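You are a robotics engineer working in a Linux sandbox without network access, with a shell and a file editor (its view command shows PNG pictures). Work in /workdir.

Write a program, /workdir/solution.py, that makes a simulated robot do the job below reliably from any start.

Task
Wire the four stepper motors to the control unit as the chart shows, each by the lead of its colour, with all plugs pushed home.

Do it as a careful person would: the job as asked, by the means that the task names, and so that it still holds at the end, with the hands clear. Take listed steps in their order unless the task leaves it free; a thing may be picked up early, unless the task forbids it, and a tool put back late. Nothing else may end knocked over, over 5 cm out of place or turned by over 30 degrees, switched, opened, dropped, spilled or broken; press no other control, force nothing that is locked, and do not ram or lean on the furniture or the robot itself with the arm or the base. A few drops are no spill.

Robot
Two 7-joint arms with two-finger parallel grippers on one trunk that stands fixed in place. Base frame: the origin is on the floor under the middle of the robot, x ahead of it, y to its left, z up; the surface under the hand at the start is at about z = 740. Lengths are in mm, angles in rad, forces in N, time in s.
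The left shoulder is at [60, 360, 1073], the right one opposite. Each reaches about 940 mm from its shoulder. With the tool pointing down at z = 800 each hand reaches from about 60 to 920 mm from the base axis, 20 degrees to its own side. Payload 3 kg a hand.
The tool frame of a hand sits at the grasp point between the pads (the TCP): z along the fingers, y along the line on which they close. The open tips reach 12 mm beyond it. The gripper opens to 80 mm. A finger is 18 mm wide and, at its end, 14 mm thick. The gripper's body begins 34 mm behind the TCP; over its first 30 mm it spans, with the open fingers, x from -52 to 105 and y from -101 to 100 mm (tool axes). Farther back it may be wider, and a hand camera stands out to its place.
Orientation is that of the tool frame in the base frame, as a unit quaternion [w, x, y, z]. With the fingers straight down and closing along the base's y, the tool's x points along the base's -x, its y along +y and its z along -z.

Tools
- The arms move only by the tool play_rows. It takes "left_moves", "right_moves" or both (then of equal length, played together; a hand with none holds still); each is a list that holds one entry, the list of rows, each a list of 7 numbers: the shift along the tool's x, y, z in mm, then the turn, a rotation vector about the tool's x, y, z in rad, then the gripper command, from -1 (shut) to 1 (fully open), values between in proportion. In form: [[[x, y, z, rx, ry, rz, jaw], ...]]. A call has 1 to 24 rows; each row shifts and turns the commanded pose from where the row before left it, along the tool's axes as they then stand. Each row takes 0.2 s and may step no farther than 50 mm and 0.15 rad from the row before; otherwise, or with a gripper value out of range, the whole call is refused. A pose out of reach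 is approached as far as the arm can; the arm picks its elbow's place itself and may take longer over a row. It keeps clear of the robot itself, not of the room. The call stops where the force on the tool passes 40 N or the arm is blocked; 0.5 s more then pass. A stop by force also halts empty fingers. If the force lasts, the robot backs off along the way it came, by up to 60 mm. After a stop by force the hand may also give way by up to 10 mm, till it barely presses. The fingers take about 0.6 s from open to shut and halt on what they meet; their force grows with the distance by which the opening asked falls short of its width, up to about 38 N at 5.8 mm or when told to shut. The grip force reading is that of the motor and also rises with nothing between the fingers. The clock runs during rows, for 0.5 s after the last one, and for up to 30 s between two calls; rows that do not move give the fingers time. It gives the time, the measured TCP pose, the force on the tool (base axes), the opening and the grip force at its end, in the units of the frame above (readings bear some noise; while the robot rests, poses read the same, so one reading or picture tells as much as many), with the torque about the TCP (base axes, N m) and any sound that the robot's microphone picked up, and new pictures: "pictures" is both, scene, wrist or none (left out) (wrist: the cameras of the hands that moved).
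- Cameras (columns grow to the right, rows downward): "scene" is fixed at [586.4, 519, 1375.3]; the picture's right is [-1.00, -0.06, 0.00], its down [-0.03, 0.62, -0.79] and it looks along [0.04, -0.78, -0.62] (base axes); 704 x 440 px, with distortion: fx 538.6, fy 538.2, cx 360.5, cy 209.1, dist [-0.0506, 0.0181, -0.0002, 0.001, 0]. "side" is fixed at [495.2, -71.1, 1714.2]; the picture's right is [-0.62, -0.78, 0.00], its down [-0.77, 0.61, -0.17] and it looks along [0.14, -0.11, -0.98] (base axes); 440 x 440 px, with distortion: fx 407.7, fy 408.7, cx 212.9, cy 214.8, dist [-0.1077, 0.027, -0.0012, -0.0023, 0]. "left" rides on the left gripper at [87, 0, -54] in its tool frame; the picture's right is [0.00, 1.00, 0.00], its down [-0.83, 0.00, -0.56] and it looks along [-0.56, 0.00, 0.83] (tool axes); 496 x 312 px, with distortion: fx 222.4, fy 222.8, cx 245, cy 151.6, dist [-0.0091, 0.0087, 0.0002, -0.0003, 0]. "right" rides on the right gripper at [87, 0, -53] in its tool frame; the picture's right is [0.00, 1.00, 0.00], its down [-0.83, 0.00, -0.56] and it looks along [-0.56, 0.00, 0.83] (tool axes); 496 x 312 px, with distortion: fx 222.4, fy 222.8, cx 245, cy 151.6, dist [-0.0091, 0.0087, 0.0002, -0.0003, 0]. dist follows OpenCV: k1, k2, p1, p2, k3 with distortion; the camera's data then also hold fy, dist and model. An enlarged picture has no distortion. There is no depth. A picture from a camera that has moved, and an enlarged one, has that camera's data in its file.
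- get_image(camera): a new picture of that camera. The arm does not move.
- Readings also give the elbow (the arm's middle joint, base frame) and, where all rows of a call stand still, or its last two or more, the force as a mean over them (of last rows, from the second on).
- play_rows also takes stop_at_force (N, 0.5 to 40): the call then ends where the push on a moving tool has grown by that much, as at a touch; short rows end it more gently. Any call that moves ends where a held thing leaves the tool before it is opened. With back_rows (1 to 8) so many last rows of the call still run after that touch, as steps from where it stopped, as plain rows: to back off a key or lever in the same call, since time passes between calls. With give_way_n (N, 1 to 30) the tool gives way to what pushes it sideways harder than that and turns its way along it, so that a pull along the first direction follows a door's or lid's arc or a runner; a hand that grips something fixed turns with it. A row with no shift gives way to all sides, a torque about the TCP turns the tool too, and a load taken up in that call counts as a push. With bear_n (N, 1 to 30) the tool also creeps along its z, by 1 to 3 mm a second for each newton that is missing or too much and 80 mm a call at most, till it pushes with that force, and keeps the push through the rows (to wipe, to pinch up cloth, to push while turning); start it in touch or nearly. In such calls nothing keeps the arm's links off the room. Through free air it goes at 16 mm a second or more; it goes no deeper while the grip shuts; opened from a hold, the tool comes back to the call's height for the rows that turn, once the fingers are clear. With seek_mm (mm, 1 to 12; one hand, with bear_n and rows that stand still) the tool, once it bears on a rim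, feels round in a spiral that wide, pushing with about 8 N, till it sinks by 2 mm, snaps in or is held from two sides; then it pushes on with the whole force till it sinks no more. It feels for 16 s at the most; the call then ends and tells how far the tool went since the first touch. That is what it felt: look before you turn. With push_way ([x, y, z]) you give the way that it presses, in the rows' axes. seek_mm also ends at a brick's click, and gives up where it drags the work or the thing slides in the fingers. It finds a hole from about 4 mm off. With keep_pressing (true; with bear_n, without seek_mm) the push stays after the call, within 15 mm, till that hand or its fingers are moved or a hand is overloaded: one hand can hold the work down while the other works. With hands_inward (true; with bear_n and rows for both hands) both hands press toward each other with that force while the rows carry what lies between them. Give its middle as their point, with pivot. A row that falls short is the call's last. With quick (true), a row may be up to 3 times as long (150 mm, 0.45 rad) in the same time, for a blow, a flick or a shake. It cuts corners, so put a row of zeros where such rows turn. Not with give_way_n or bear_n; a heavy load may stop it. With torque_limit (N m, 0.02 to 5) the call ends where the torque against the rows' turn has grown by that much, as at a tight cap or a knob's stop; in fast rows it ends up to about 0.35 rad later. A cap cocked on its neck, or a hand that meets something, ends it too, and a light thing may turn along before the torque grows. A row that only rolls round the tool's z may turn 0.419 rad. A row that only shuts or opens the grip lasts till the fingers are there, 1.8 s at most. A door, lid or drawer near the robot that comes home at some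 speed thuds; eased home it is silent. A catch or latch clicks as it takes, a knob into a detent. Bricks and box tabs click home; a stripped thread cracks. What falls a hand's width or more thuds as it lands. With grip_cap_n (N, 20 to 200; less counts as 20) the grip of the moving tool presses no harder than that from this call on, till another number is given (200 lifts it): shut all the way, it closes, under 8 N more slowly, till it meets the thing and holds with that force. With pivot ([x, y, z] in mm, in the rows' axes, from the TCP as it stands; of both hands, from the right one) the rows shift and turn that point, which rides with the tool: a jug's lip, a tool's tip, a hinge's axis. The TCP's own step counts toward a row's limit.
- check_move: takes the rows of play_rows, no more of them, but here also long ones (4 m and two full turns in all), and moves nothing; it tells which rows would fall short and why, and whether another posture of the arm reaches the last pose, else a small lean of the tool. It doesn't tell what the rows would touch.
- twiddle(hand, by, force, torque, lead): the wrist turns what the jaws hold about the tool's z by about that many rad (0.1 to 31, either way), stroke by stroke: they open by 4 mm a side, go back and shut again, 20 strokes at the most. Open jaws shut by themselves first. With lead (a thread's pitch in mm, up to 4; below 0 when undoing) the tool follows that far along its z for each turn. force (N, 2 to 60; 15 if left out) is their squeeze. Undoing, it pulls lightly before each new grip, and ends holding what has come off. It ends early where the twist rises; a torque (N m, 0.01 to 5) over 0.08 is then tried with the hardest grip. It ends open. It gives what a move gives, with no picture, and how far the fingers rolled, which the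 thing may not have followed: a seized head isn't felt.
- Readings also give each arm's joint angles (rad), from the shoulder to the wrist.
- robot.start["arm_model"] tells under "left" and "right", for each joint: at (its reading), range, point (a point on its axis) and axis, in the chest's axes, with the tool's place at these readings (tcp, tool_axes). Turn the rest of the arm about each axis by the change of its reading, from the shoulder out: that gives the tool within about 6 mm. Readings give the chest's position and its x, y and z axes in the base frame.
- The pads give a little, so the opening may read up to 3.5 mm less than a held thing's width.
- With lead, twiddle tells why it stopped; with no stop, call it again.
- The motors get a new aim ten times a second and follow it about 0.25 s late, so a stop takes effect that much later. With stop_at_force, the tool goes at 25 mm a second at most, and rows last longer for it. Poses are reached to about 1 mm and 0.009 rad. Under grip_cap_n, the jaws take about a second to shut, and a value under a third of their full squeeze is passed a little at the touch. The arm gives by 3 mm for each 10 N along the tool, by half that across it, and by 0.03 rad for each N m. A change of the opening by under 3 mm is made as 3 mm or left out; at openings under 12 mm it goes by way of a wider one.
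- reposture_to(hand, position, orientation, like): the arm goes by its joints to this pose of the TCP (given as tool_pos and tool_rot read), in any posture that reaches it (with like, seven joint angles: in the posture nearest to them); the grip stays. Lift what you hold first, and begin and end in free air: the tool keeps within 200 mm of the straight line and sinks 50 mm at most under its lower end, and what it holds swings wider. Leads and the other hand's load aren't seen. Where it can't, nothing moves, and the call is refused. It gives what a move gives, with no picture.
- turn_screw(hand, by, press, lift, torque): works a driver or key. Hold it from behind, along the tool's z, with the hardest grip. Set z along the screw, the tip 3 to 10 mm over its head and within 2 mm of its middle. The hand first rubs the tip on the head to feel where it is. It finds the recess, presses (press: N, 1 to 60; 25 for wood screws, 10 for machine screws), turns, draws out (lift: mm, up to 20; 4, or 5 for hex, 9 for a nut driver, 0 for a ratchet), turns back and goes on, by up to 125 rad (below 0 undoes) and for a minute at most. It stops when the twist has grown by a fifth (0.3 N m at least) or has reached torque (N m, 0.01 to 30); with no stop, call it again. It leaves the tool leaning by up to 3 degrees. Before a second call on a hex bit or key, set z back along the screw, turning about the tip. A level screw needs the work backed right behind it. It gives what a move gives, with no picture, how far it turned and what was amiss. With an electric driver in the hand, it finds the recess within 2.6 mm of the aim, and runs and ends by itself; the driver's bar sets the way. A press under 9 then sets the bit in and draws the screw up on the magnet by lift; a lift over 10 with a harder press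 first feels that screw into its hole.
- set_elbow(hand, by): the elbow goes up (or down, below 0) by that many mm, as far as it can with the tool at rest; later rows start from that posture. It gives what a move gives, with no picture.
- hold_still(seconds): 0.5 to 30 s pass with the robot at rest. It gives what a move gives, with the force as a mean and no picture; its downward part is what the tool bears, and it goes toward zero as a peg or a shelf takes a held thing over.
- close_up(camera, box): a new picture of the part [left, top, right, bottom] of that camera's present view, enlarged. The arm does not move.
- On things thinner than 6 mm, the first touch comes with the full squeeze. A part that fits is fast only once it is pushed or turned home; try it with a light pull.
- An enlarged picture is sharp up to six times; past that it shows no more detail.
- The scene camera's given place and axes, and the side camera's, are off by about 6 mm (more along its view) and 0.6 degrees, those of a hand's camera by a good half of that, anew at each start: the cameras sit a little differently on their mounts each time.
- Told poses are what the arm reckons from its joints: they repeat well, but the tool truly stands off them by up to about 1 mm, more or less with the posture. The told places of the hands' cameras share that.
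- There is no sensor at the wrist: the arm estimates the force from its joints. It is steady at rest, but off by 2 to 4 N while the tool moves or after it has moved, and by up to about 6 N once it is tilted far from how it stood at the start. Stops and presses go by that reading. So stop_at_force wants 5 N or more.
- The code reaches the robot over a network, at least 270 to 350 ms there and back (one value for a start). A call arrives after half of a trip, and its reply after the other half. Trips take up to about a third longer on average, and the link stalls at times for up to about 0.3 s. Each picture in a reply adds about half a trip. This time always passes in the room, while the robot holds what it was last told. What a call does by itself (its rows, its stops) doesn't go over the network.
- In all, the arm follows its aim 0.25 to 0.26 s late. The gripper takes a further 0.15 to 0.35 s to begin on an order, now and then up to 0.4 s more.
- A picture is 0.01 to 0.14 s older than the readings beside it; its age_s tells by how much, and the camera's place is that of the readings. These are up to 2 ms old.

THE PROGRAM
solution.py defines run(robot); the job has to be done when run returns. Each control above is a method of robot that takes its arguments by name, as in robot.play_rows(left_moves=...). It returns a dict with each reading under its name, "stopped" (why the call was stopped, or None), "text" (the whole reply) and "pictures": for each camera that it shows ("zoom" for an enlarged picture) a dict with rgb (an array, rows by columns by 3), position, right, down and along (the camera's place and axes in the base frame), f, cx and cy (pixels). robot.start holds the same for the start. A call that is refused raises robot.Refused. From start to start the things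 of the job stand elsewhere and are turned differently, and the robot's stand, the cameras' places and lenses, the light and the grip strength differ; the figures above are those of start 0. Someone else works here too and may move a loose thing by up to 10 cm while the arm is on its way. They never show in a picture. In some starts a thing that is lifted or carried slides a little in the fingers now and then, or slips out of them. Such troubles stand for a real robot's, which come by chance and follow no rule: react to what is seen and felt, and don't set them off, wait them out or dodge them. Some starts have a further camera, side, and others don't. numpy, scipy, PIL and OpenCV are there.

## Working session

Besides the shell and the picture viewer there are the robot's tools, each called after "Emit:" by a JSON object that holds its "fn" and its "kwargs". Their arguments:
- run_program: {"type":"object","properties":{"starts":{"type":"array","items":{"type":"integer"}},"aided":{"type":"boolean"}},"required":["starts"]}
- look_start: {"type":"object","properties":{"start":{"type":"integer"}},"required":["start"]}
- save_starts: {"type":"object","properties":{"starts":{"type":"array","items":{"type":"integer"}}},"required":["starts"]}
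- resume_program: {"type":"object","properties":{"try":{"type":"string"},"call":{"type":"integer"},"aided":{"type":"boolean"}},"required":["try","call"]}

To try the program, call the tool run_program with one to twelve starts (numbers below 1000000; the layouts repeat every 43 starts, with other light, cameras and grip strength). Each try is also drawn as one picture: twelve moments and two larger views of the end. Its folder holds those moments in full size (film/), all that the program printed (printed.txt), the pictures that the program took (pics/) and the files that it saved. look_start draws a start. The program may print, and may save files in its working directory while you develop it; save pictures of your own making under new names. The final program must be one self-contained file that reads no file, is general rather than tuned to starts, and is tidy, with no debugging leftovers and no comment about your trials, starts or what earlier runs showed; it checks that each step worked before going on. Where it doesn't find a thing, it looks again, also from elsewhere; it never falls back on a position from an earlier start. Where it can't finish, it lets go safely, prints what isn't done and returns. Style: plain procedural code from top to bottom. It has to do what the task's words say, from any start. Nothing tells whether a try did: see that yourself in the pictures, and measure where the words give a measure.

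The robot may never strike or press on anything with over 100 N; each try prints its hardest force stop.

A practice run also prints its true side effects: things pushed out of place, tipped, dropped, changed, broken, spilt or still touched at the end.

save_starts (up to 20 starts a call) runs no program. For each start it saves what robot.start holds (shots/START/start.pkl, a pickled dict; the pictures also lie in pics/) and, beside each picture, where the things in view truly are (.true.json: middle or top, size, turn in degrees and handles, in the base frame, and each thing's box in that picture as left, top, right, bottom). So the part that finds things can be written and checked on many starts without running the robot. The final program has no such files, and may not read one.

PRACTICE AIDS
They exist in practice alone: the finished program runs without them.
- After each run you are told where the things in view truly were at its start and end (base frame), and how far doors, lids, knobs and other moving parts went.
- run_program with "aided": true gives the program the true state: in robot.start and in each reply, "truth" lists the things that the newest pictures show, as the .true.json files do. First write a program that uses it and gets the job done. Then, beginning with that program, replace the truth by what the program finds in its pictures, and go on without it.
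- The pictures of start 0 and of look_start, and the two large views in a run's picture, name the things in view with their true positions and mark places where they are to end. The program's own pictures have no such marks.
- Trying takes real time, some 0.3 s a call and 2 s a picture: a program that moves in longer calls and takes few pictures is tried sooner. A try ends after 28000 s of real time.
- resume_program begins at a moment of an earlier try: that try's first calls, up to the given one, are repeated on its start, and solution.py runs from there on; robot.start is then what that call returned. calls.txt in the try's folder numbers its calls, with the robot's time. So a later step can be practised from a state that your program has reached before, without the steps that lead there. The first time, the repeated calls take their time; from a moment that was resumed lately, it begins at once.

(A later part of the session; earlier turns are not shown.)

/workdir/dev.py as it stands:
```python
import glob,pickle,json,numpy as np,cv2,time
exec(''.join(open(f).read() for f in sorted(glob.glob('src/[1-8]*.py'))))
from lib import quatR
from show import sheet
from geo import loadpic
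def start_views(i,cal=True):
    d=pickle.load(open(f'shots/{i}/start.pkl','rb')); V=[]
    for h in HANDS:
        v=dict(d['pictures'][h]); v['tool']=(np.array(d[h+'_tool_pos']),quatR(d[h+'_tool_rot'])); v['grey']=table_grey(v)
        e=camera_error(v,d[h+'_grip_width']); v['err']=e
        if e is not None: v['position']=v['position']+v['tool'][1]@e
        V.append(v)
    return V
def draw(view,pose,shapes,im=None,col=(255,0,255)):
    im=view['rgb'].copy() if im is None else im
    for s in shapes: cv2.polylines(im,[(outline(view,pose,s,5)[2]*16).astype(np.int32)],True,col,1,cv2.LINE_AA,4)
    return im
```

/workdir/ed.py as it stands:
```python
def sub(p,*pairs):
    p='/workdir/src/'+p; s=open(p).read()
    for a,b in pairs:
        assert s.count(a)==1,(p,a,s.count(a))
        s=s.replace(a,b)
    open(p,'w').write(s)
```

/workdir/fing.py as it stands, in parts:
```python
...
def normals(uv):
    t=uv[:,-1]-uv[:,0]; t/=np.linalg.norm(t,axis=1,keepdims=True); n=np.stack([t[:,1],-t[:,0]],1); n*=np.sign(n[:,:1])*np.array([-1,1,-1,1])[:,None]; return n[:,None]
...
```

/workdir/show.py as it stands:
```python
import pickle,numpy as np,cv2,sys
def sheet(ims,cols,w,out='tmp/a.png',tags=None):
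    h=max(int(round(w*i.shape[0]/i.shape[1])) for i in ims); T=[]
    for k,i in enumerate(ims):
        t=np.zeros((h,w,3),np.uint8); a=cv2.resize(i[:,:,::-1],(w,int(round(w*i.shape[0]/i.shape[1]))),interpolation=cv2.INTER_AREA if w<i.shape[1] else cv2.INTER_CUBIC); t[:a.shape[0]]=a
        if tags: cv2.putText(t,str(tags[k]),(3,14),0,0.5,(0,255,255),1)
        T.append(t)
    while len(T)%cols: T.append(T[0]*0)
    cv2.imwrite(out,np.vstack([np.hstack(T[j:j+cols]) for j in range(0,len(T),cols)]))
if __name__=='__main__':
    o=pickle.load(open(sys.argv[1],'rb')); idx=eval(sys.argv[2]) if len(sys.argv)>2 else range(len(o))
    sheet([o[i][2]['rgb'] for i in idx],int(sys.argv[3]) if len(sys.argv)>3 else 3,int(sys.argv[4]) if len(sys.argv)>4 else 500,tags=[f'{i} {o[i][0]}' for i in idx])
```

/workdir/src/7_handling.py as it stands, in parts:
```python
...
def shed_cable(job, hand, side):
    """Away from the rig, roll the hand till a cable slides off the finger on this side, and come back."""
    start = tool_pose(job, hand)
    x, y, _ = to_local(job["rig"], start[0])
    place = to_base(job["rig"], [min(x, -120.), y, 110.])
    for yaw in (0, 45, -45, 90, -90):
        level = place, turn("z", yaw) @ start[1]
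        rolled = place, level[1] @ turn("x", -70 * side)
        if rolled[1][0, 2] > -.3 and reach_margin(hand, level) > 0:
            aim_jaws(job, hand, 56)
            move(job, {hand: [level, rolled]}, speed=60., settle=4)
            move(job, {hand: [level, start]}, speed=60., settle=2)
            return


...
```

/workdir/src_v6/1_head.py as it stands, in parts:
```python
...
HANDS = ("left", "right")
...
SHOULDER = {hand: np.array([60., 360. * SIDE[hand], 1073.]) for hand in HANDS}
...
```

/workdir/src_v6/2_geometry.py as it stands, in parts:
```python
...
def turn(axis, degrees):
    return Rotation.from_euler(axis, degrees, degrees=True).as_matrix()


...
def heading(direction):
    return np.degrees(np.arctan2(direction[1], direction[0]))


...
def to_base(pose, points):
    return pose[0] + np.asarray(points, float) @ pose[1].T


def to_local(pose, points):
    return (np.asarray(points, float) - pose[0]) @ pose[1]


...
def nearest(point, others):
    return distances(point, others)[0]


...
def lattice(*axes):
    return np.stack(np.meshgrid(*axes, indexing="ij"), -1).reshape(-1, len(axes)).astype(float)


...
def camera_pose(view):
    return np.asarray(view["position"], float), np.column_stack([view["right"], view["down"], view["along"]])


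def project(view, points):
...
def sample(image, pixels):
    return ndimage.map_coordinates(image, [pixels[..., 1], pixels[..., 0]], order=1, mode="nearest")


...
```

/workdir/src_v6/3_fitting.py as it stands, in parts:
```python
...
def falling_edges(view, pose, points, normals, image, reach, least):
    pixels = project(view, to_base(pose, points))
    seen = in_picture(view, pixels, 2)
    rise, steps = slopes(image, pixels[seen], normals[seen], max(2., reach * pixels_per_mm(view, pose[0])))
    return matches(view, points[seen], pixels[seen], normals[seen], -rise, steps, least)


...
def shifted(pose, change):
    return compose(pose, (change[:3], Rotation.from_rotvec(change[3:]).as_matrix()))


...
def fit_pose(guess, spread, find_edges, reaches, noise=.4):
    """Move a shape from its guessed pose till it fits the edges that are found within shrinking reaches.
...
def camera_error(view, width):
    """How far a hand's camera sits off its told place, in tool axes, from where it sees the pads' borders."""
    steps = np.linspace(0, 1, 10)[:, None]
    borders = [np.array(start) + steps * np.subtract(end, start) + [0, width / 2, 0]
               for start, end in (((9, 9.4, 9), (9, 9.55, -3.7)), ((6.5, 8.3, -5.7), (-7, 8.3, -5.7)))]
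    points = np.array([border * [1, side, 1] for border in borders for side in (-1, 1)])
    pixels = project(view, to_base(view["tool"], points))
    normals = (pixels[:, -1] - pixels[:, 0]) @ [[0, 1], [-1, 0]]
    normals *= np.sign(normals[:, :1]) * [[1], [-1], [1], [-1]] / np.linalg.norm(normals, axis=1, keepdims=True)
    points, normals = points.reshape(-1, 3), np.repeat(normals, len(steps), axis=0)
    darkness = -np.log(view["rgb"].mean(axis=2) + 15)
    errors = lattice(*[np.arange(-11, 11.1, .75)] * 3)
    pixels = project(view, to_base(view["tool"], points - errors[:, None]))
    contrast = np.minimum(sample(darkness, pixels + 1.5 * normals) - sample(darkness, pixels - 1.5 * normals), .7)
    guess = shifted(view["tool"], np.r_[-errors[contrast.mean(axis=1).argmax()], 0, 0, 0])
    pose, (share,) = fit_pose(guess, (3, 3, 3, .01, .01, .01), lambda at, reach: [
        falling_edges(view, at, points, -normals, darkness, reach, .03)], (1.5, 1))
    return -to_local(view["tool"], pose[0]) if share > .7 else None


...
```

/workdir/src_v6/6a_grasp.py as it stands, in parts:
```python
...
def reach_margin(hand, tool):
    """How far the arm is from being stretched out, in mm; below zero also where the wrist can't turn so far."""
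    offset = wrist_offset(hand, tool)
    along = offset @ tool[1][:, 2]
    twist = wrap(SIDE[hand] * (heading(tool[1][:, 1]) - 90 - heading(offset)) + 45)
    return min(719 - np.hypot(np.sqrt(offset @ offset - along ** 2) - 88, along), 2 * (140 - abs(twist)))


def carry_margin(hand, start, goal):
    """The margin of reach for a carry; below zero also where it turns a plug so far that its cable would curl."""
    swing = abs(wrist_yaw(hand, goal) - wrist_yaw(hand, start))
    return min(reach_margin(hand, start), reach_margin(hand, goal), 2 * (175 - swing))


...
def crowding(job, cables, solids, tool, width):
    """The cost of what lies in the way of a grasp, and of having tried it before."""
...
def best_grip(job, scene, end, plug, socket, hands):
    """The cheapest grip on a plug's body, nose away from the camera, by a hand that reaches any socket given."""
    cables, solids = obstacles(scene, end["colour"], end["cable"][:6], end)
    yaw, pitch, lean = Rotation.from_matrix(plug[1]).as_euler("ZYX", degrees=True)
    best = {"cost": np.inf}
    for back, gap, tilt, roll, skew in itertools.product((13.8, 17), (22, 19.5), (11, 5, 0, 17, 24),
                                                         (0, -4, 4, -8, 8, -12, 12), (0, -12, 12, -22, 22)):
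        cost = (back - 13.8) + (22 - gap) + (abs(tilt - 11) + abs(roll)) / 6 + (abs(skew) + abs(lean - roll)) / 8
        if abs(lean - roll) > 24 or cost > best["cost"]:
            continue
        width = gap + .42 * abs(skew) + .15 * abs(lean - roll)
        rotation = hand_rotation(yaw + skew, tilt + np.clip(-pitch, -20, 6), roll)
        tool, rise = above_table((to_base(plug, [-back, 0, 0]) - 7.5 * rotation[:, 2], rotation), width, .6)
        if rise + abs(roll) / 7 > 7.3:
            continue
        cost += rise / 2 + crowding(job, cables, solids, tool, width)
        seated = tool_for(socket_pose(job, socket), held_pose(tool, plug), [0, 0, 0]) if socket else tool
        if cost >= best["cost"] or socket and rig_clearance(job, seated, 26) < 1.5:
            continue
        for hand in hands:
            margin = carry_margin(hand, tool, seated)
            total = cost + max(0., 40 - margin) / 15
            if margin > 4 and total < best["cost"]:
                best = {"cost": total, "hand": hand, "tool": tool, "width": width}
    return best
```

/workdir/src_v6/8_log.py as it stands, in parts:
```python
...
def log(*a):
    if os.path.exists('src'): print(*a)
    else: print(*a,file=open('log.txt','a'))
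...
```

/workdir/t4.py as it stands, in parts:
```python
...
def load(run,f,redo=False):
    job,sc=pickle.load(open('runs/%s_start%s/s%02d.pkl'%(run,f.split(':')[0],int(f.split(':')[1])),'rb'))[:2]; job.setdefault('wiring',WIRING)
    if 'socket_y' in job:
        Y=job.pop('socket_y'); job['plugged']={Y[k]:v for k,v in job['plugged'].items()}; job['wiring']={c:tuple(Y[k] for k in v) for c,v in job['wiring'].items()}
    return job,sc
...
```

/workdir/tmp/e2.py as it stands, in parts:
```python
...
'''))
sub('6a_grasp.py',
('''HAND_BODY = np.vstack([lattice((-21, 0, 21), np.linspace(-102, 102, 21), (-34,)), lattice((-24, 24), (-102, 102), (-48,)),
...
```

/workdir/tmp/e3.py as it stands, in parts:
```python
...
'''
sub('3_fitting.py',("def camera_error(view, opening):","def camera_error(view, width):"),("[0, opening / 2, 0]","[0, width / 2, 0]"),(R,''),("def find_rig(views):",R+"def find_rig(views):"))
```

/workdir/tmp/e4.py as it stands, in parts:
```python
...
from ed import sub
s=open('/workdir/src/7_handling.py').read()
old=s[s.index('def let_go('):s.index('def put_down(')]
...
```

```bash
cd /workdir && export OMP_NUM_THREADS=1 && cat > t12.py <<'E'
from t4 import *
job,sc=load(sys.argv[1],sys.argv[2]); ims=[]
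for v,h in zip(sc['views'][:2],HANDS):
    steps=np.linspace(0,1,10)[:,None]; w=80.
    B=[np.array(s)+steps*np.subtract(e,s)+[0,w/2,0] for s,e in (((9,9.4,9),(9,9.55,-3.7)),((6.5,8.3,-5.7),(-7,8.3,-5.7)))]
    P=np.vstack([b*[1,s,1] for b in B for s in(-1,1)]); px=project(v,to_base(v['tool'],P))
    im=cv2.resize(np.uint8(np.clip(v['rgb']*1.6,0,255)),None,fx=4,fy=4,interpolation=cv2.INTER_CUBIC)
    for p in px: cv2.circle(im,np.int32(p*4+1.5).tolist(),2,(255,0,255),-1)
    ims.append(im[720:1248,330:1650]); print(h,camera_error(v,80.))
sheet(ims,1,1320,tags=list(HANDS))
E
python3 t12.py 036 208:0
```

```text
left [-0.03495195 -0.0016842  -0.03216929]
right [-6.6816938  -4.95397093  3.40099602]
```

View /workdir/tmp/a.png

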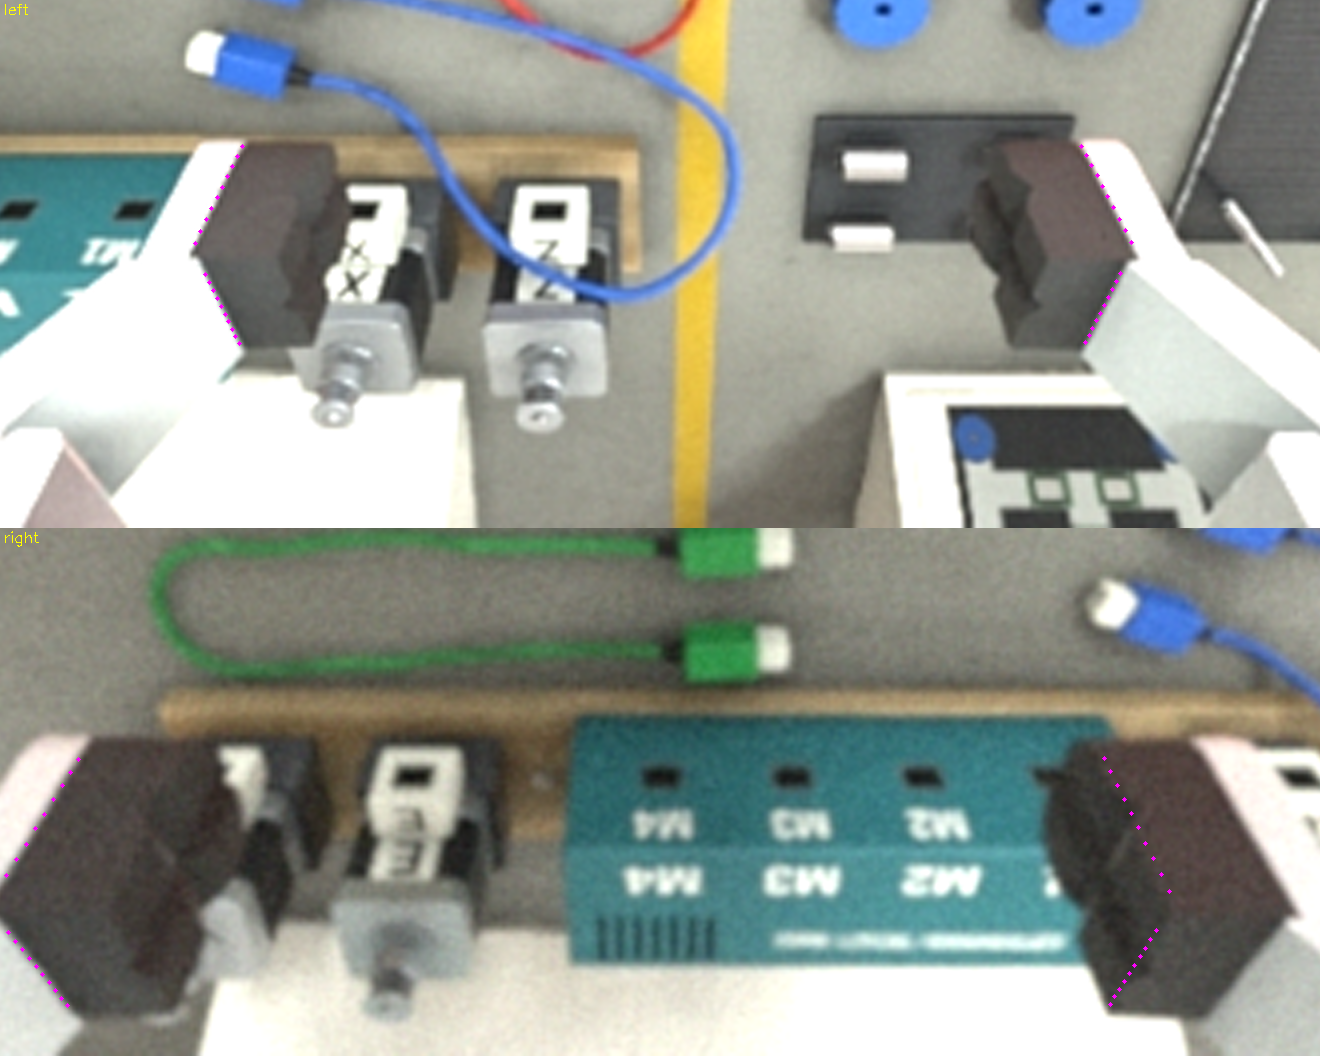

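```bash
cd /workdir && sed -n 222,240p runs/036_start208/log.txt | cut -c1-200; grep -c SNAG runs/036_start208/log.txt; grep -c set_elbow runs/036_start208/calls.txt; awk '$2>1100 && $2<1160' runs/036_start208/calls.txt | tr '\n' ';'; sed -n '/^== 8/,/^== 10/p' runs/036_start194/log.txt | cut -c1-150 | grep -v STOP
```

```text
  down [ 0.  -0.1  0.7] [ 1.2 -0.4  0.9] 
  pinch 2.8
== 24 t 1106.0
   grip yellow -150.0 (-118 -94 9|72 -3 3) 10.0 0.4 10.4
DO plug yellow E right 10.4 
  see ['0.56 0.00', '0.51 0.00'] (-116 -100 6|72 -0 0)
  grasp 0.0 (-121 -114 14|72 -11 -0)
  down [ 1.  -0.3 11.7] [ 0.8 -0.6  1.9] stopped in row 7 (right hand): the force on the tool changed
  shut 21.8 0.1
  SNAG [0.   0.17]
  STOP 1136.4 stopped in row 20 (right hand): the arm was blocked; the commanded pose is now the measured one [('right', [-0.552, 0.805, 0.977, 2.128, 0.862, -0.035, -0.553], [655.7, -133.3, 854.0])]
  SNAG [0.   0.04]
  STOP 1148.3 stopped in row 21 (right hand): the arm was blocked; the commanded pose is now the measured one [('right', [-0.531, 0.791, 1.005, 2.075, 1.152, 0.037, -0.862], [652.6, -109.4, 868.9])]
  SNAG [0.   0.04]
== 25 t 1168.3
   grip yellow -150.0 (-118 -94 9|71 -1 -3) 10.0 8.4 18.4
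   grip green -220.0 (-30 -31 12|102 -12 4) 12.0 inf inf
   grip blue 220.0 (-46 93 11|-104 13 3) 12.0 17.3 34.7
   grip green 22.0 (-75 -33 10|95 -4 -0) 16.0 9.7 25.7
18
15
515 1100.3 s play_rows;516 1100.5 s get_image;517 1101.0 s get_image;518 1103.3 s play_rows;519 1103.6 s get_image;520 1104.0 s get_image;521 1106.0 s play_rows;522 1106.3 s get_image;523 1106.8 s get_image;524 1115.8 s play_rows;525 1119.4 s play_rows;526 1121.2 s play_rows;527 1121.5 s close_up;528 1123.9 s play_rows;529 1126.2 s play_rows;530 1127.4 s play_rows;531 1130.8 s play_rows;532 1131.3 s close_up;533 1136.4 s play_rows;534 1141.3 s play_rows;535 1141.6 s close_up;536 1148.3 s play_rows;537 1153.2 s play_rows;538 1153.5 s close_up;539 1157.1 s play_rows;540 1158.1 s play_rows;== 8 t 545.5 E X M3 Z M2 Y
   grip red 66.0 (-194 76 7|-98 -3 -3) 90.0 9.4 99.4
   drag red 66.0 4.4 None
   grip yellow -66.0 (-159 67 5|78 2 1) 90.0 7.0 97.0
DO plug yellow M4 right 97.0 
  see ['0.98 0.36', '0.47 0.33'] (-157 68 6|78 -0 -0)
  grasp 9.9 (-161 53 14|56 -11 0)
  down [-0.3  0.6 -0.4] [-0.4  2.7  1. ] 
  shut 15.1 46.0
  held [-13.1  -0.1  11.2] [-0.8 11.2 -0.8] 0.87 0.67
  socket [-0.1  1.5 -0.5] 0.77
  held [-13.5   0.   11.5] [-0.7 11.  -0.4] 0.9 0.89
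  enter [-13.    0.2   0.1] True -8.8 [-6.8  3.1  1.2]
  push 4.0 True False [-2.2  0.3  0.1] [-31.    0.4   6.6]
  push 7.0 False False [-2.4  0.3  0.1] [-10.    2.1   2.7]
  socket [-0.1  1.4 -0.7] 1.0
  held [-13.4  -0.1  11.4] [-0.8 11.  -0.7] 0.93 0.5
  enter [-12.7   0.2  -0.7] True -8.2 [-7.1  3.   0.5]
  push 4.0 True False [-2.2  0.3  0.4] [-28.6  -2.    9.1]
  push 7.0 False False [-2.3  0.4  0.4] [-7.2  0.9  3.2]
  socket [-0.1  1.5 -0.5] 0.62
  held [-13.3  -0.2  11.3] [-0.9 10.9 -1. ] 0.92 0.61
  socket [ 0.2  1.5 -0.5] 1.0
  held [-13.5  -0.1  11.4] [-0.9 10.9 -0.8] 1.0 0.56
  enter [-12.1   0.1  -0. ] False -8.6 [-3.1  0.5  1.1]
  seek [-5.6  0.2  0.1] ool went since the first touch: [3.1, -0.2, 0.0]
chest position: [-0.2, -0.1, 1072.9]
chest axes: [[1.0, 0.0, 0.0002], [0.0, 1.0, 0.0001], [-0.0002, -0.0001, 1.0]]
stops so far: 2, the hardest at 40 N
  push 4.0 True False [-2.4  0.2 -0.1] [-30.4  -7.4   8.4]
  push 7.0 True False [-2.1  0.4 -0.3] [-37.6  -9.4  11.1]
  push 10.0 False False [-2.3  0.4 -0.3] [-7.  -0.2  3.2]
  socket [-0.1  1.3 -0.5] 0.71
  held [-13.3  -0.2  11.2] [-0.7 10.4 -1. ] 0.95 0.33
  enter [-11.9  -0.   -0.5] True -8.3 [-5.9  3.9  0.5]
  push 4.0 True False [-2.3  0.4 -0.1] [-27.3  -2.2   7.1]
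  push 7.0 True False [-2.   0.5 -0.1] [-35.8  -3.5   9. ]
  push 10.0 False False [-2.3  0.6  0. ] [-7.6  0.2  3.7]
  put down 15.1
== 9 t 691.7 E X M3 Z M2 Y
   grip red 66.0 (-194 76 7|-98 -3 -4) 90.0 0.9 90.9
   grip yellow -66.0 (-97 -18 5|54 2 1) 90.0 0.7 90.7
DO plug yellow M4 right 90.7 
  see ['1.00 1.00', '0.51 0.55'] (-96 -16 6|55 -0 -0)
  grasp 0.7 (-105 -29 14|55 -11 0)
  down [ 0.3 -0.1  0.1] [0.7 2.5 1. ] 
  shut 15.1 45.8
  held [-13.1   0.1  11.2] [-0.3 11.3 -0.3] 0.87 1.0
  socket [-0.   1.7 -0.5] 1.0
  held [-13.4   0.2  11.5] [-0.4 11.2 -0. ] 0.91 1.0
  enter [-12.2  -0.3   0.3] True -8.2 [-4.7  1.9  0.3]
  push 4.0 True True [ 0.2  0.4 -0.1] [-17.1  -0.7   3.9]
  seated [ 0.3 -0.3 -0.2] (1 -65 39|-0 0 -0) 1.0
== 10 t 753.7 E X M3 Z M2 Y M4
```

```bash
cd /workdir && export OMP_NUM_THREADS=1 && cat > pics_at.py <<'E'
# pics_at.py RUN start t0 t1 [kind] : pictures taken between two robot times
import glob,os,cv2,sys
from show import sheet
r='runs/%s_start%s'%tuple(sys.argv[1:3]); t0,t1=map(float,sys.argv[3:5]); kind=sys.argv[5] if len(sys.argv)>5 else ''
P=[p for p in sorted(glob.glob(r+'/pics/*.png'),key=lambda p:int(os.path.basename(p).split('_')[0])) if not os.path.basename(p).startswith('000')]
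pc=[c for c in (l.split() for l in open(r+'/calls.txt')) if c[3] in('get_image','close_up')]
sel=[(c,p) for c,p in zip(pc,P) if t0<=float(c[1])<=t1 and kind in p][:12]
sheet([cv2.imread(p)[...,::-1].copy() for c,p in sel],3,500,tags=[c[0]+' '+c[1] for c,p in sel])
E
python3 pics_at.py 036 194 556 735 zoom; cp tmp/a.png tmp/b.png; python3 t4.py 036 194:4 194:5 194:6 194:7 194:8 194:9
```

```text
(no output)
```

View /workdir/tmp/b.png

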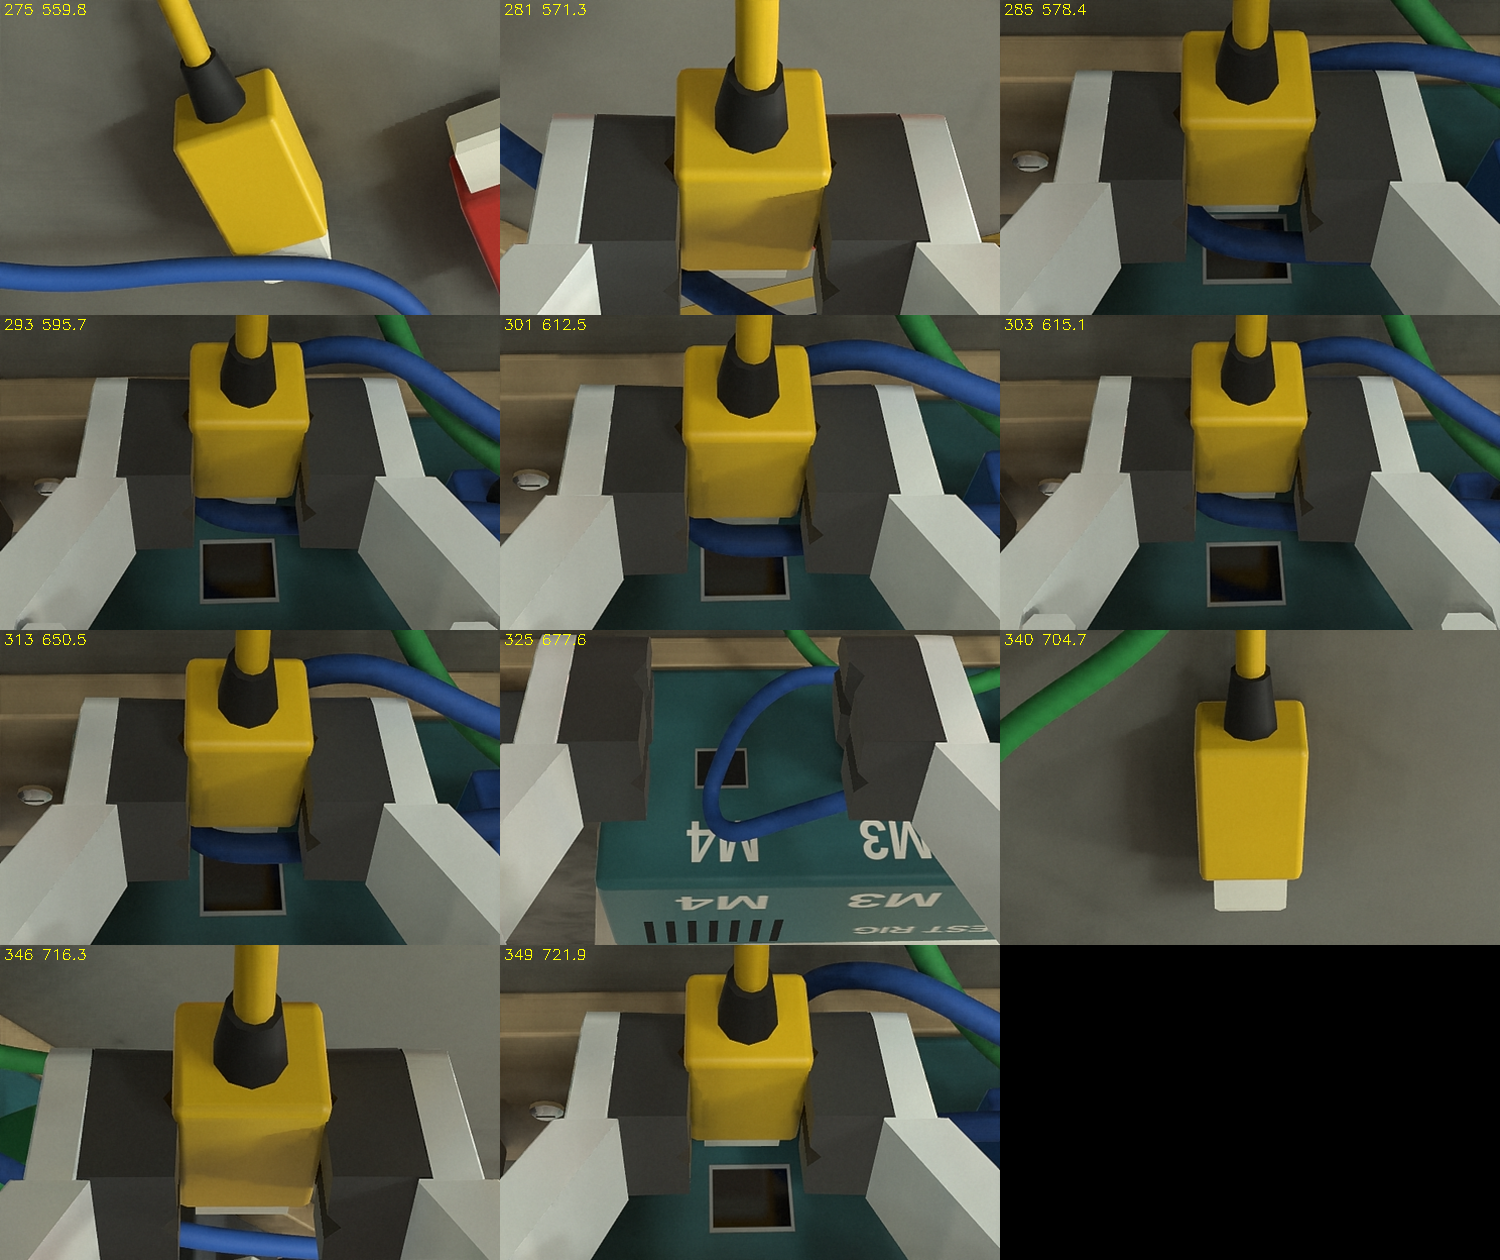

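View /workdir/tmp/a.png

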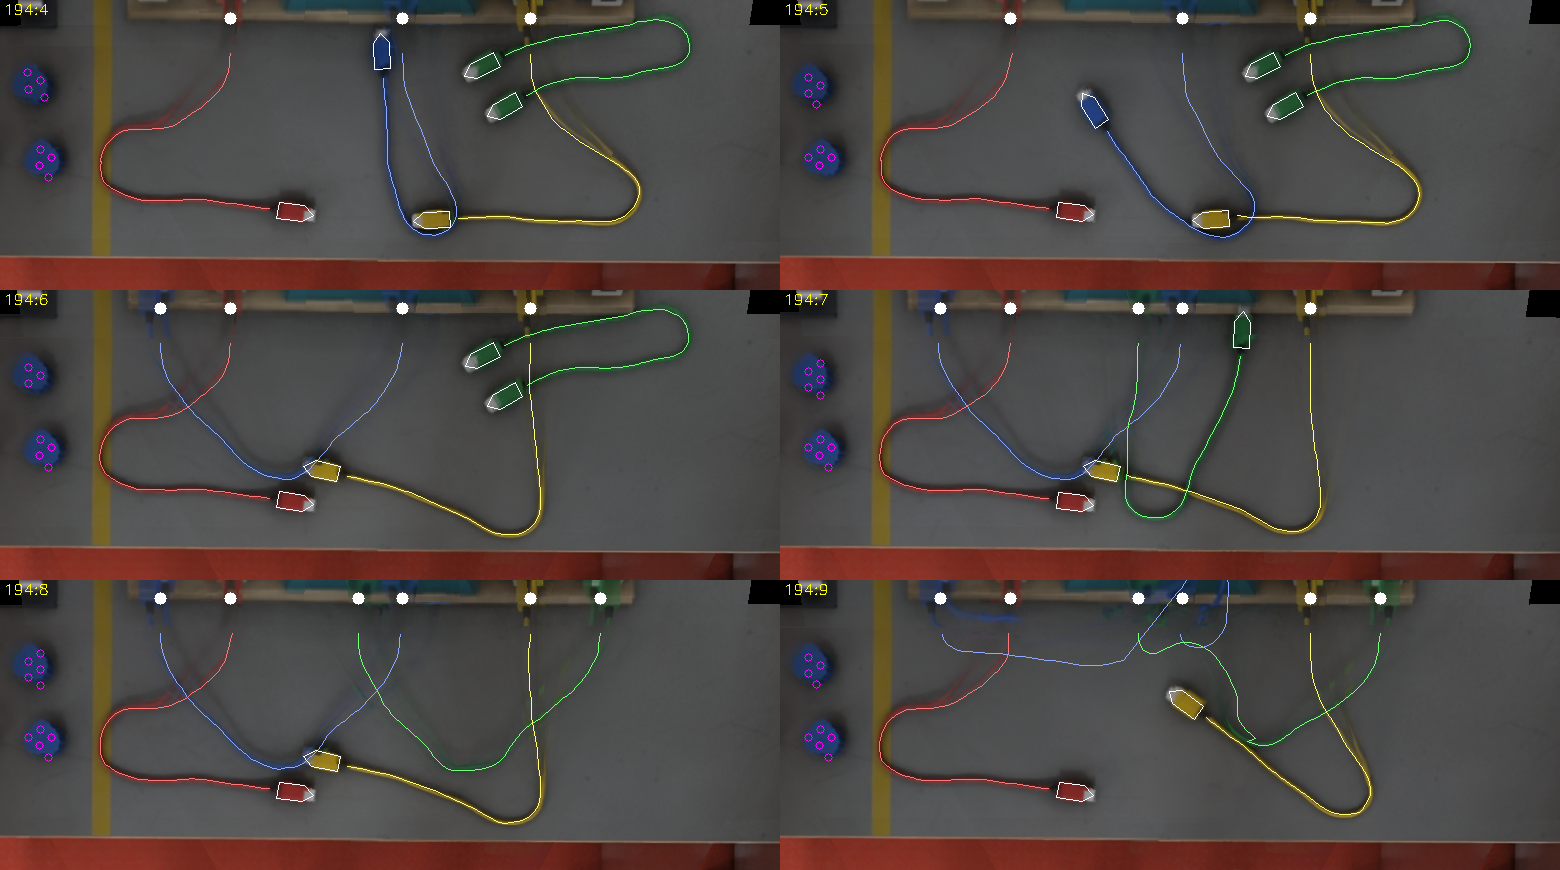

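```bash
cd /workdir && export OMP_NUM_THREADS=1 && python3 pics_at.py 036 209 440 500 zoom; sed -n '/^== 7/,/^== 8/p' runs/036_start209/log.txt | cut -c1-150 | grep -v "STOP\|^   "
```

```text
== 7 t 431.0 E X M2 Y
DO plug blue Z left 21.6 
  see ['1.00 1.00', '0.36 0.61'] (-72 40 5|-92 -0 -0)
  grasp 11.3 (-74 54 18|-71 -5 12)
  down [-0.2  0.  -0.2] [0.7 1.9 0.5] 
  shut 15.4 38.2
  held [-13.3  -0.5  14.8] [-9.5  5.   0.3] 0.66 1.0
  socket [-0.1 -0.3 -0.6] 1.0
  held [-15.6  -0.3  16.1] [-8.9  2.5 -0.2] 0.94 0.09
  enter [-12.4   0.2   0.6] True -6.3 [-0.9 -0.4 -1.9]
  push 4.0 True False [-4.8 -0.1  0.7] [-32.8   5.4   7.9]
  push 7.0 False False [-4.9 -0.1  0.8] [-9.4  1.9  3.3]
  socket [-0.  -0.4 -0.5] 1.0
  held [-13.3  -0.   16.4] [-2.6  9.5  0.1] 1.0 1.0
  socket [ 0.  -0.6 -0.8] 1.0
  held [-13.1   0.   16.2] [-2.5  9.5  0.2] 0.8 0.0
  enter [-11.8   0.2  -0.3] True -7.1 [-2.1  0.2  0.5]
  push 4.0 True True [ 0.9  0.1 -0.3] [-12.4   1.2   3.7]
  seated [ 1.1  0.1 -0.3] (2 220 39|-1 0 0) 1.0
== 8 t 515.4 E X M2 Y Z
```

View /workdir/tmp/a.png

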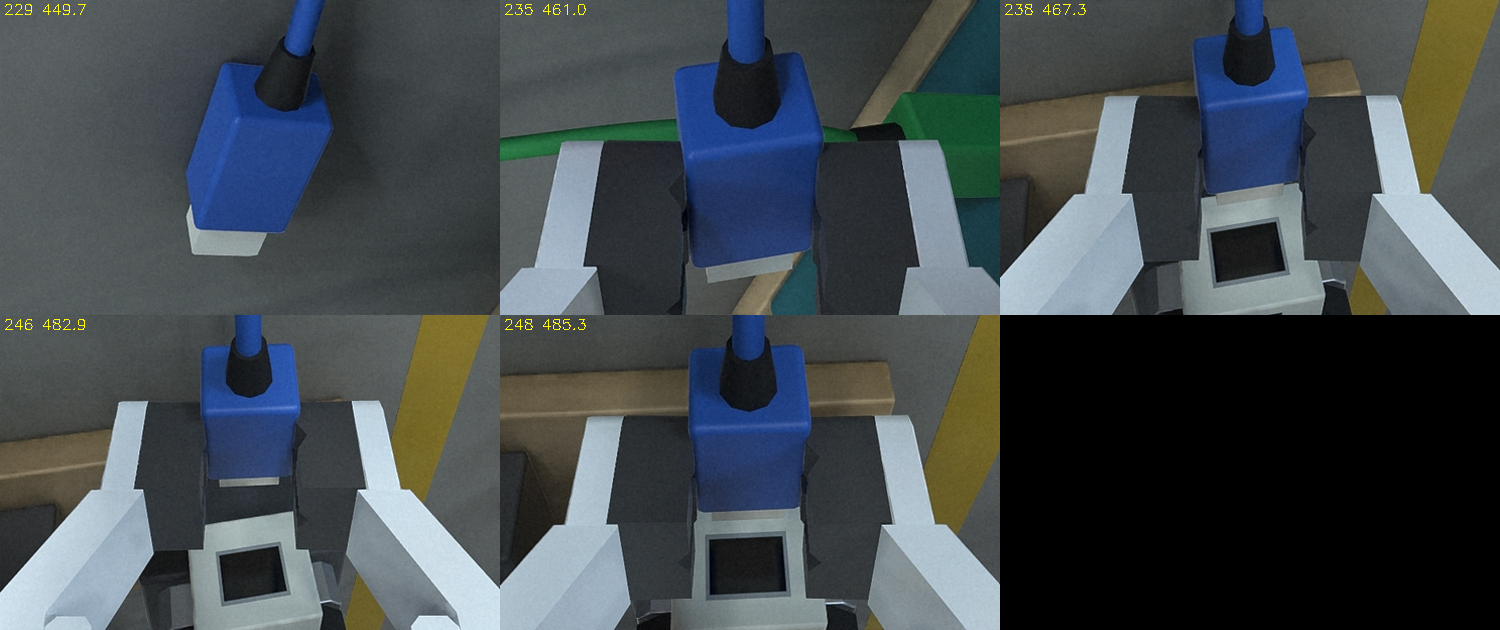

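```bash
cd /workdir && export OMP_NUM_THREADS=1 && python3 - <<'E'
from ed import sub
sub('3_fitting.py',('''    points, normals = points.reshape(-1, 3), np.repeat(normals, len(steps), axis=0)
    darkness = -np.log(view["rgb"].mean(axis=2) + 15)
    errors = lattice(*[np.arange(-11, 11.1, .75)] * 3)
    pixels = project(view, to_base(view["tool"], points - errors[:, None]))
    contrast = np.minimum(sample(darkness, pixels + 1.5 * normals) - sample(darkness, pixels - 1.5 * normals), .7)
    guess = shifted(view["tool"], np.r_[-errors[contrast.mean(axis=1).argmax()], 0, 0, 0])
    pose, (share,) = fit_pose(guess, (3, 3, 3, .01, .01, .01), lambda at, reach: [
        falling_edges(view, at, points, -normals, darkness, reach, .03)], (1.5, 1))
    return -to_local(view["tool"], pose[0]) if share > .7 else None
''','''    normals = np.broadcast_to(normals[:, None], pixels.shape)
    darkness = -np.log(view["rgb"].mean(axis=2) + 15)
    across = np.arange(-13, 13.1, .75)
    errors = lattice(across, across, np.arange(-30, 30.1, 1.5)) @ camera_pose(view)[1].T @ view["tool"][1]
    pixels = project(view, to_base(view["tool"], points - errors[:, None, None]))
    contrast = np.minimum(sample(darkness, pixels + 1.5 * normals) - sample(darkness, pixels - 1.5 * normals), .7)
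    guess = shifted(view["tool"], np.r_[-errors[contrast.mean(axis=(1, 2)).argmax()], 0, 0, 0])
    pose, shares = fit_pose(guess, (3, 3, 3, .01, .01, .01), lambda at, reach: [
        falling_edges(view, at, border, -normal, darkness, reach, .08) for border, normal in zip(points, normals)],
        (1.5, 1))
    view['dbg']=shares #DEV
    return -to_local(view["tool"], pose[0]) if min(shares) > .5 else None
'''))
E
cat > t13.py <<'E'
from t4 import *
out=[]
for f in sorted(glob.glob('runs/0[2-9]*/s00.pkl'))[int(sys.argv[1])::2]:
    job,sc=pickle.load(open(f,'rb'))[:2]
    for v,h in zip(sc['views'][:2],HANDS):
        v['position']=v['position']-v['tool'][1]@job['camera_error'][h]; t=time.time()
        e=camera_error(v,80.); d=None if e is None else np.linalg.norm(e-job['camera_error'][h])
        out.append(min(v['dbg']))
        if d is None or d>.6 or min(v['dbg'])<.8: print(f,h,e,d,v['dbg'])
print(len(out),np.percentile(out,[0,5,50]),time.time()-t)
E
(python3 t13.py 0 & python3 t13.py 1; wait)
```

```text
runs/025_start6/s00.pkl right None None [np.float64(0.5), np.float64(1.0), np.float64(0.8), np.float64(1.0)]
runs/036_start208/s00.pkl right [-8.57373469e+00  8.45330291e-03  1.46682055e+01] 8.983544031881028 [np.float64(1.0), np.float64(1.0), np.float64(1.0), np.float64(1.0)]
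runs/036_start210/s00.pkl right [17.06334955 -4.83890553 -7.03114336] 21.727553948028326 [np.float64(0.6), np.float64(1.0), np.float64(0.7), np.float64(1.0)]
60 [0.5  0.99 1.  ] 0.5963616371154785
60 [0.9 1.  1. ] 0.28543925285339355
```

```bash
cd /workdir && export OMP_NUM_THREADS=1 && python3 - <<'E'
from t4 import *
ims=[]
for run,f in (('025','6:0'),('036','210:0')):
    job,sc=load(run,f); v=sc['views'][1]
    steps=np.linspace(0,1,10)[:,None]; w=80.
    B=[np.array(s)+steps*np.subtract(e,s)+[0,w/2,0] for s,e in (((9,9.4,9),(9,9.55,-3.7)),((6.5,8.3,-5.7),(-7,8.3,-5.7)))]
    P=np.vstack([b*[1,s,1] for b in B for s in(-1,1)]); px=project(v,to_base(v['tool'],P))
    im=cv2.resize(np.uint8(np.clip(v['rgb']*1.6,0,255)),None,fx=3,fy=3,interpolation=cv2.INTER_CUBIC)
    for p in px: cv2.circle(im,np.int32(p*3+1).tolist(),2,(255,0,255),-1)
    if run=='036':
        for p in project(v,to_base(v['tool'],P-(np.array([17.06,-4.84,-7.03])-job['camera_error']['right']))): cv2.circle(im,np.int32(p*3+1).tolist(),2,(0,255,0),-1)
    ims.append(im[500:936,150:1350]); print(job['camera_error'])
sheet(ims,1,1200,tags=['6','210'])
E
```

```text
{'left': array([-1.88471985, -4.36937055,  2.46882751]), 'right': array([-6.24190164,  3.12890338,  5.90101449])}
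{'left': array([ 3.06906431,  4.02586103, -5.56635742]), 'right': array([0.20086199, 4.73246912, 2.77354436])}
```

View /workdir/tmp/a.png

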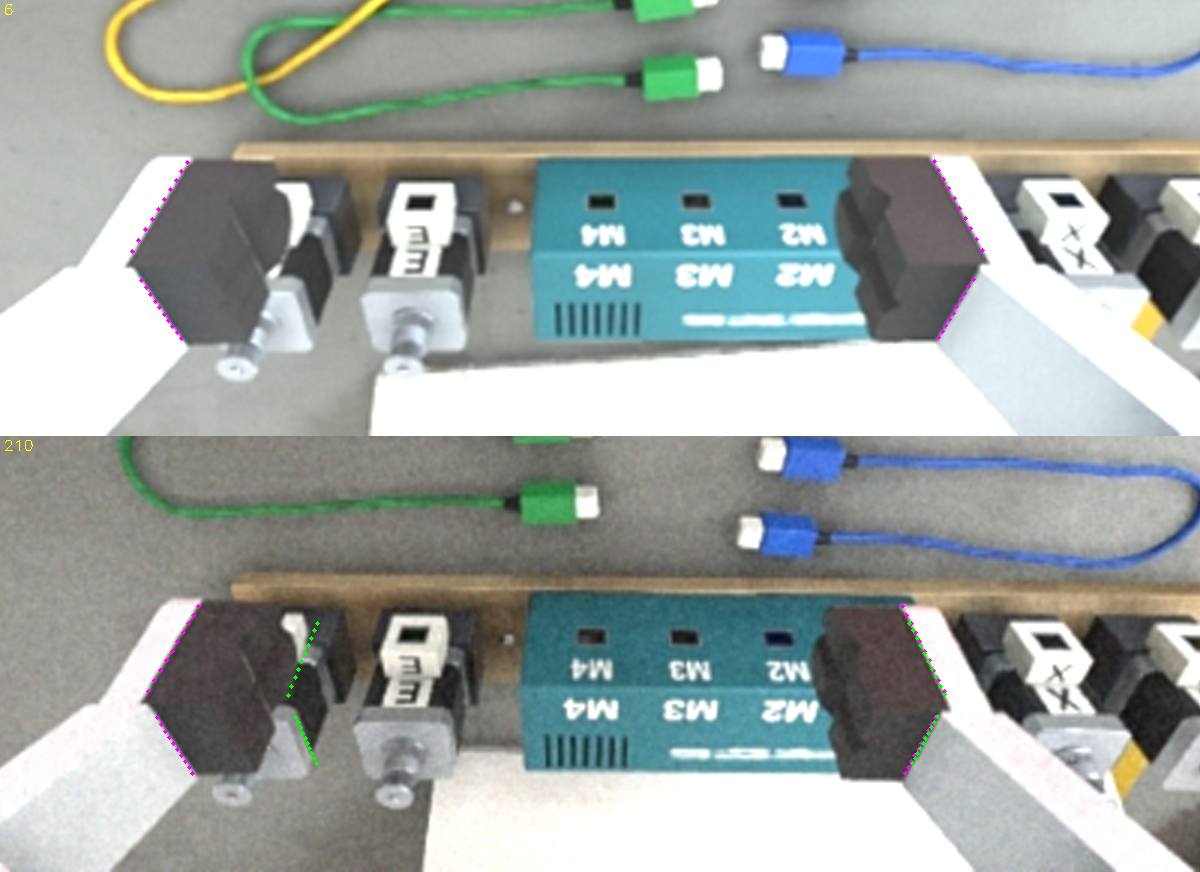

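```bash
cd /workdir && export OMP_NUM_THREADS=1 && python3 - <<'E'
from ed import sub
sub('3_fitting.py',('''    contrast = np.minimum(sample(darkness, pixels + 1.5 * normals) - sample(darkness, pixels - 1.5 * normals), .7)
    guess = shifted(view["tool"], np.r_[-errors[contrast.mean(axis=(1, 2)).argmax()], 0, 0, 0])
''','''    contrast = sample(darkness, pixels + 2.5 * normals) - sample(darkness, pixels - 2.5 * normals)
    scores = np.minimum(contrast, .5).mean(axis=2).min(axis=1) + contrast.mean(axis=(1, 2)) / 3
    guess = shifted(view["tool"], np.r_[-errors[scores.argmax()], 0, 0, 0])
'''),('''        (1.5, 1))
    view['dbg']''','''        (2, 1.5, 1))
    view['dbg']'''),('min(shares) > .5 else None','min(shares) > .75 else None'))
E
sed -i "s/sc\['views'\]\[:2\],HANDS/sc['views'][:6],HANDS*3/" t13.py; (python3 t13.py 0 & python3 t13.py 1; wait)
```

```text
180 [0.9 1.  1. ] 0.29776573181152344
runs/036_start208/s00.pkl right [-8.56472859  0.01953858 14.65492555] 8.965694841780097 [np.float64(1.0), np.float64(1.0), np.float64(1.0), np.float64(1.0)]
runs/036_start208/s00.pkl right [-8.54122544e+00  1.09989355e-02  1.46516413e+01] 8.951720478916373 [np.float64(1.0), np.float64(1.0), np.float64(1.0), np.float64(1.0)]
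runs/036_start208/s00.pkl right [-8.56830750e+00 -1.88240932e-03  1.46532476e+01] 8.979540267968027 [np.float64(1.0), np.float64(1.0), np.float64(1.0), np.float64(1.0)]
180 [0.9 1.  1. ] 0.532325029373169
```

```bash
cd /workdir && export OMP_NUM_THREADS=1 && python3 - <<'E'
from ed import sub
sub('3_fitting.py',("    view['dbg']=shares #DEV\n",""))
sub('7_handling.py',('''    """Away from the rig, roll the hand till a cable slides off the finger on this side, and come back."""''',
'''    """Away from the rig, roll the fingers outward till a cable slides off the one on this side, and come back."""'''),
('''    for yaw in (0, 45, -45, 90, -90):
''','''    outward = turn("z", heading(place - SHOULDER[hand]))[:, 0]
    for yaw in sorted(range(-180, 180, 15), key=abs):
'''),('''        if rolled[1][0, 2] > -.3 and reach_margin(hand, level) > 0:
''','''        if rolled[1][:, 2] @ outward > .5 and carry_margin(hand, start, level) > -10:
'''))
sub('6a_grasp.py',('''    best = {"cost": np.inf}
    for back,''','''    nose = to_base(plug, [4, 0, 0]) * [1, 1, 0]
    draped = 12. * bool(socket) * (nearest(nose, cables[cables[:, 2] > plug[0][2] - 2] * [1, 1, 0]) < 8)
    best = {"cost": np.inf}
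    for back,'''),('''        cost += rise / 2 + crowding(''','''        cost += draped + rise / 2 + crowding('''))
E
python3 t5.py -v 036/194:8 036/194:7; grep -n "call\|SNAG" runs/02[6-9]_start98/log.txt runs/030_start98/log.txt | head; head -3 runs/030_start98/calls.txt; grep -c "" runs/030_start98/calls.txt; cat runs/030_start98/log.txt | cut -c1-200; tail -16 runs/030_start98/calls.txt
```

```text
   grip red 66.0 (-194 76 7|-98 -3 -3) 90.0 9.4 99.4
   drag red 66.0 4.4 None
   grip yellow -66.0 (-159 67 5|78 2 1) 90.0 19.0 116.0
   drag yellow -66.0 3.5 (2, 239, 25, 0, 10.0, '(-171 45 6|78 0 0)')
036 194:8 4s drag -66.0 l 91 (2, 239, 25, 0, 10.0, '(-171 45 6|78 0 0)') 
   grip green -220.0 (-12 -83 7|-4 -5 1) 0.0 3.5 3.5
036 194:7 0s plug -220.0 r 4  
runs/028_start98/log.txt:1:  SNAG [0.  0.2]
runs/028_start98/log.txt:2:  SNAG [0.   0.47]
runs/028_start98/log.txt:3:  SNAG [0.   0.29]
runs/029_start98/log.txt:1:  SNAG [0.   0.19]
runs/029_start98/log.txt:2:  SNAG [0.   0.46]
runs/029_start98/log.txt:5:  SNAG [0.   0.65]
runs/029_start98/log.txt:8:  SNAG [0.   0.42]
runs/029_start98/log.txt:13:  SNAG [0. 0.]
runs/030_start98/log.txt:1:  SNAG [0.   0.19]
1 1.9 s play_rows
2 2.2 s get_image
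3 2.7 s get_image
136
  SNAG [0.   0.19]
(-154 262 78|49 -0 -180) 55.7
[0.632, 0.211, -0.349, 2.149, 0.096, 0.796, 0.218]
121 239.1 s play_rows
122 240.5 s play_rows
123 247.2 s play_rows
124 247.8 s get_image
125 248.2 s get_image
126 250.1 s play_rows
127 252.5 s play_rows
128 252.9 s close_up
129 257.3 s play_rows
130 261.2 s play_rows
131 261.6 s close_up
132 262.1 s get_image
133 262.6 s get_image
134 264.2 s play_rows
135 268.9 s play_rows
136 269.2 s get_image
```

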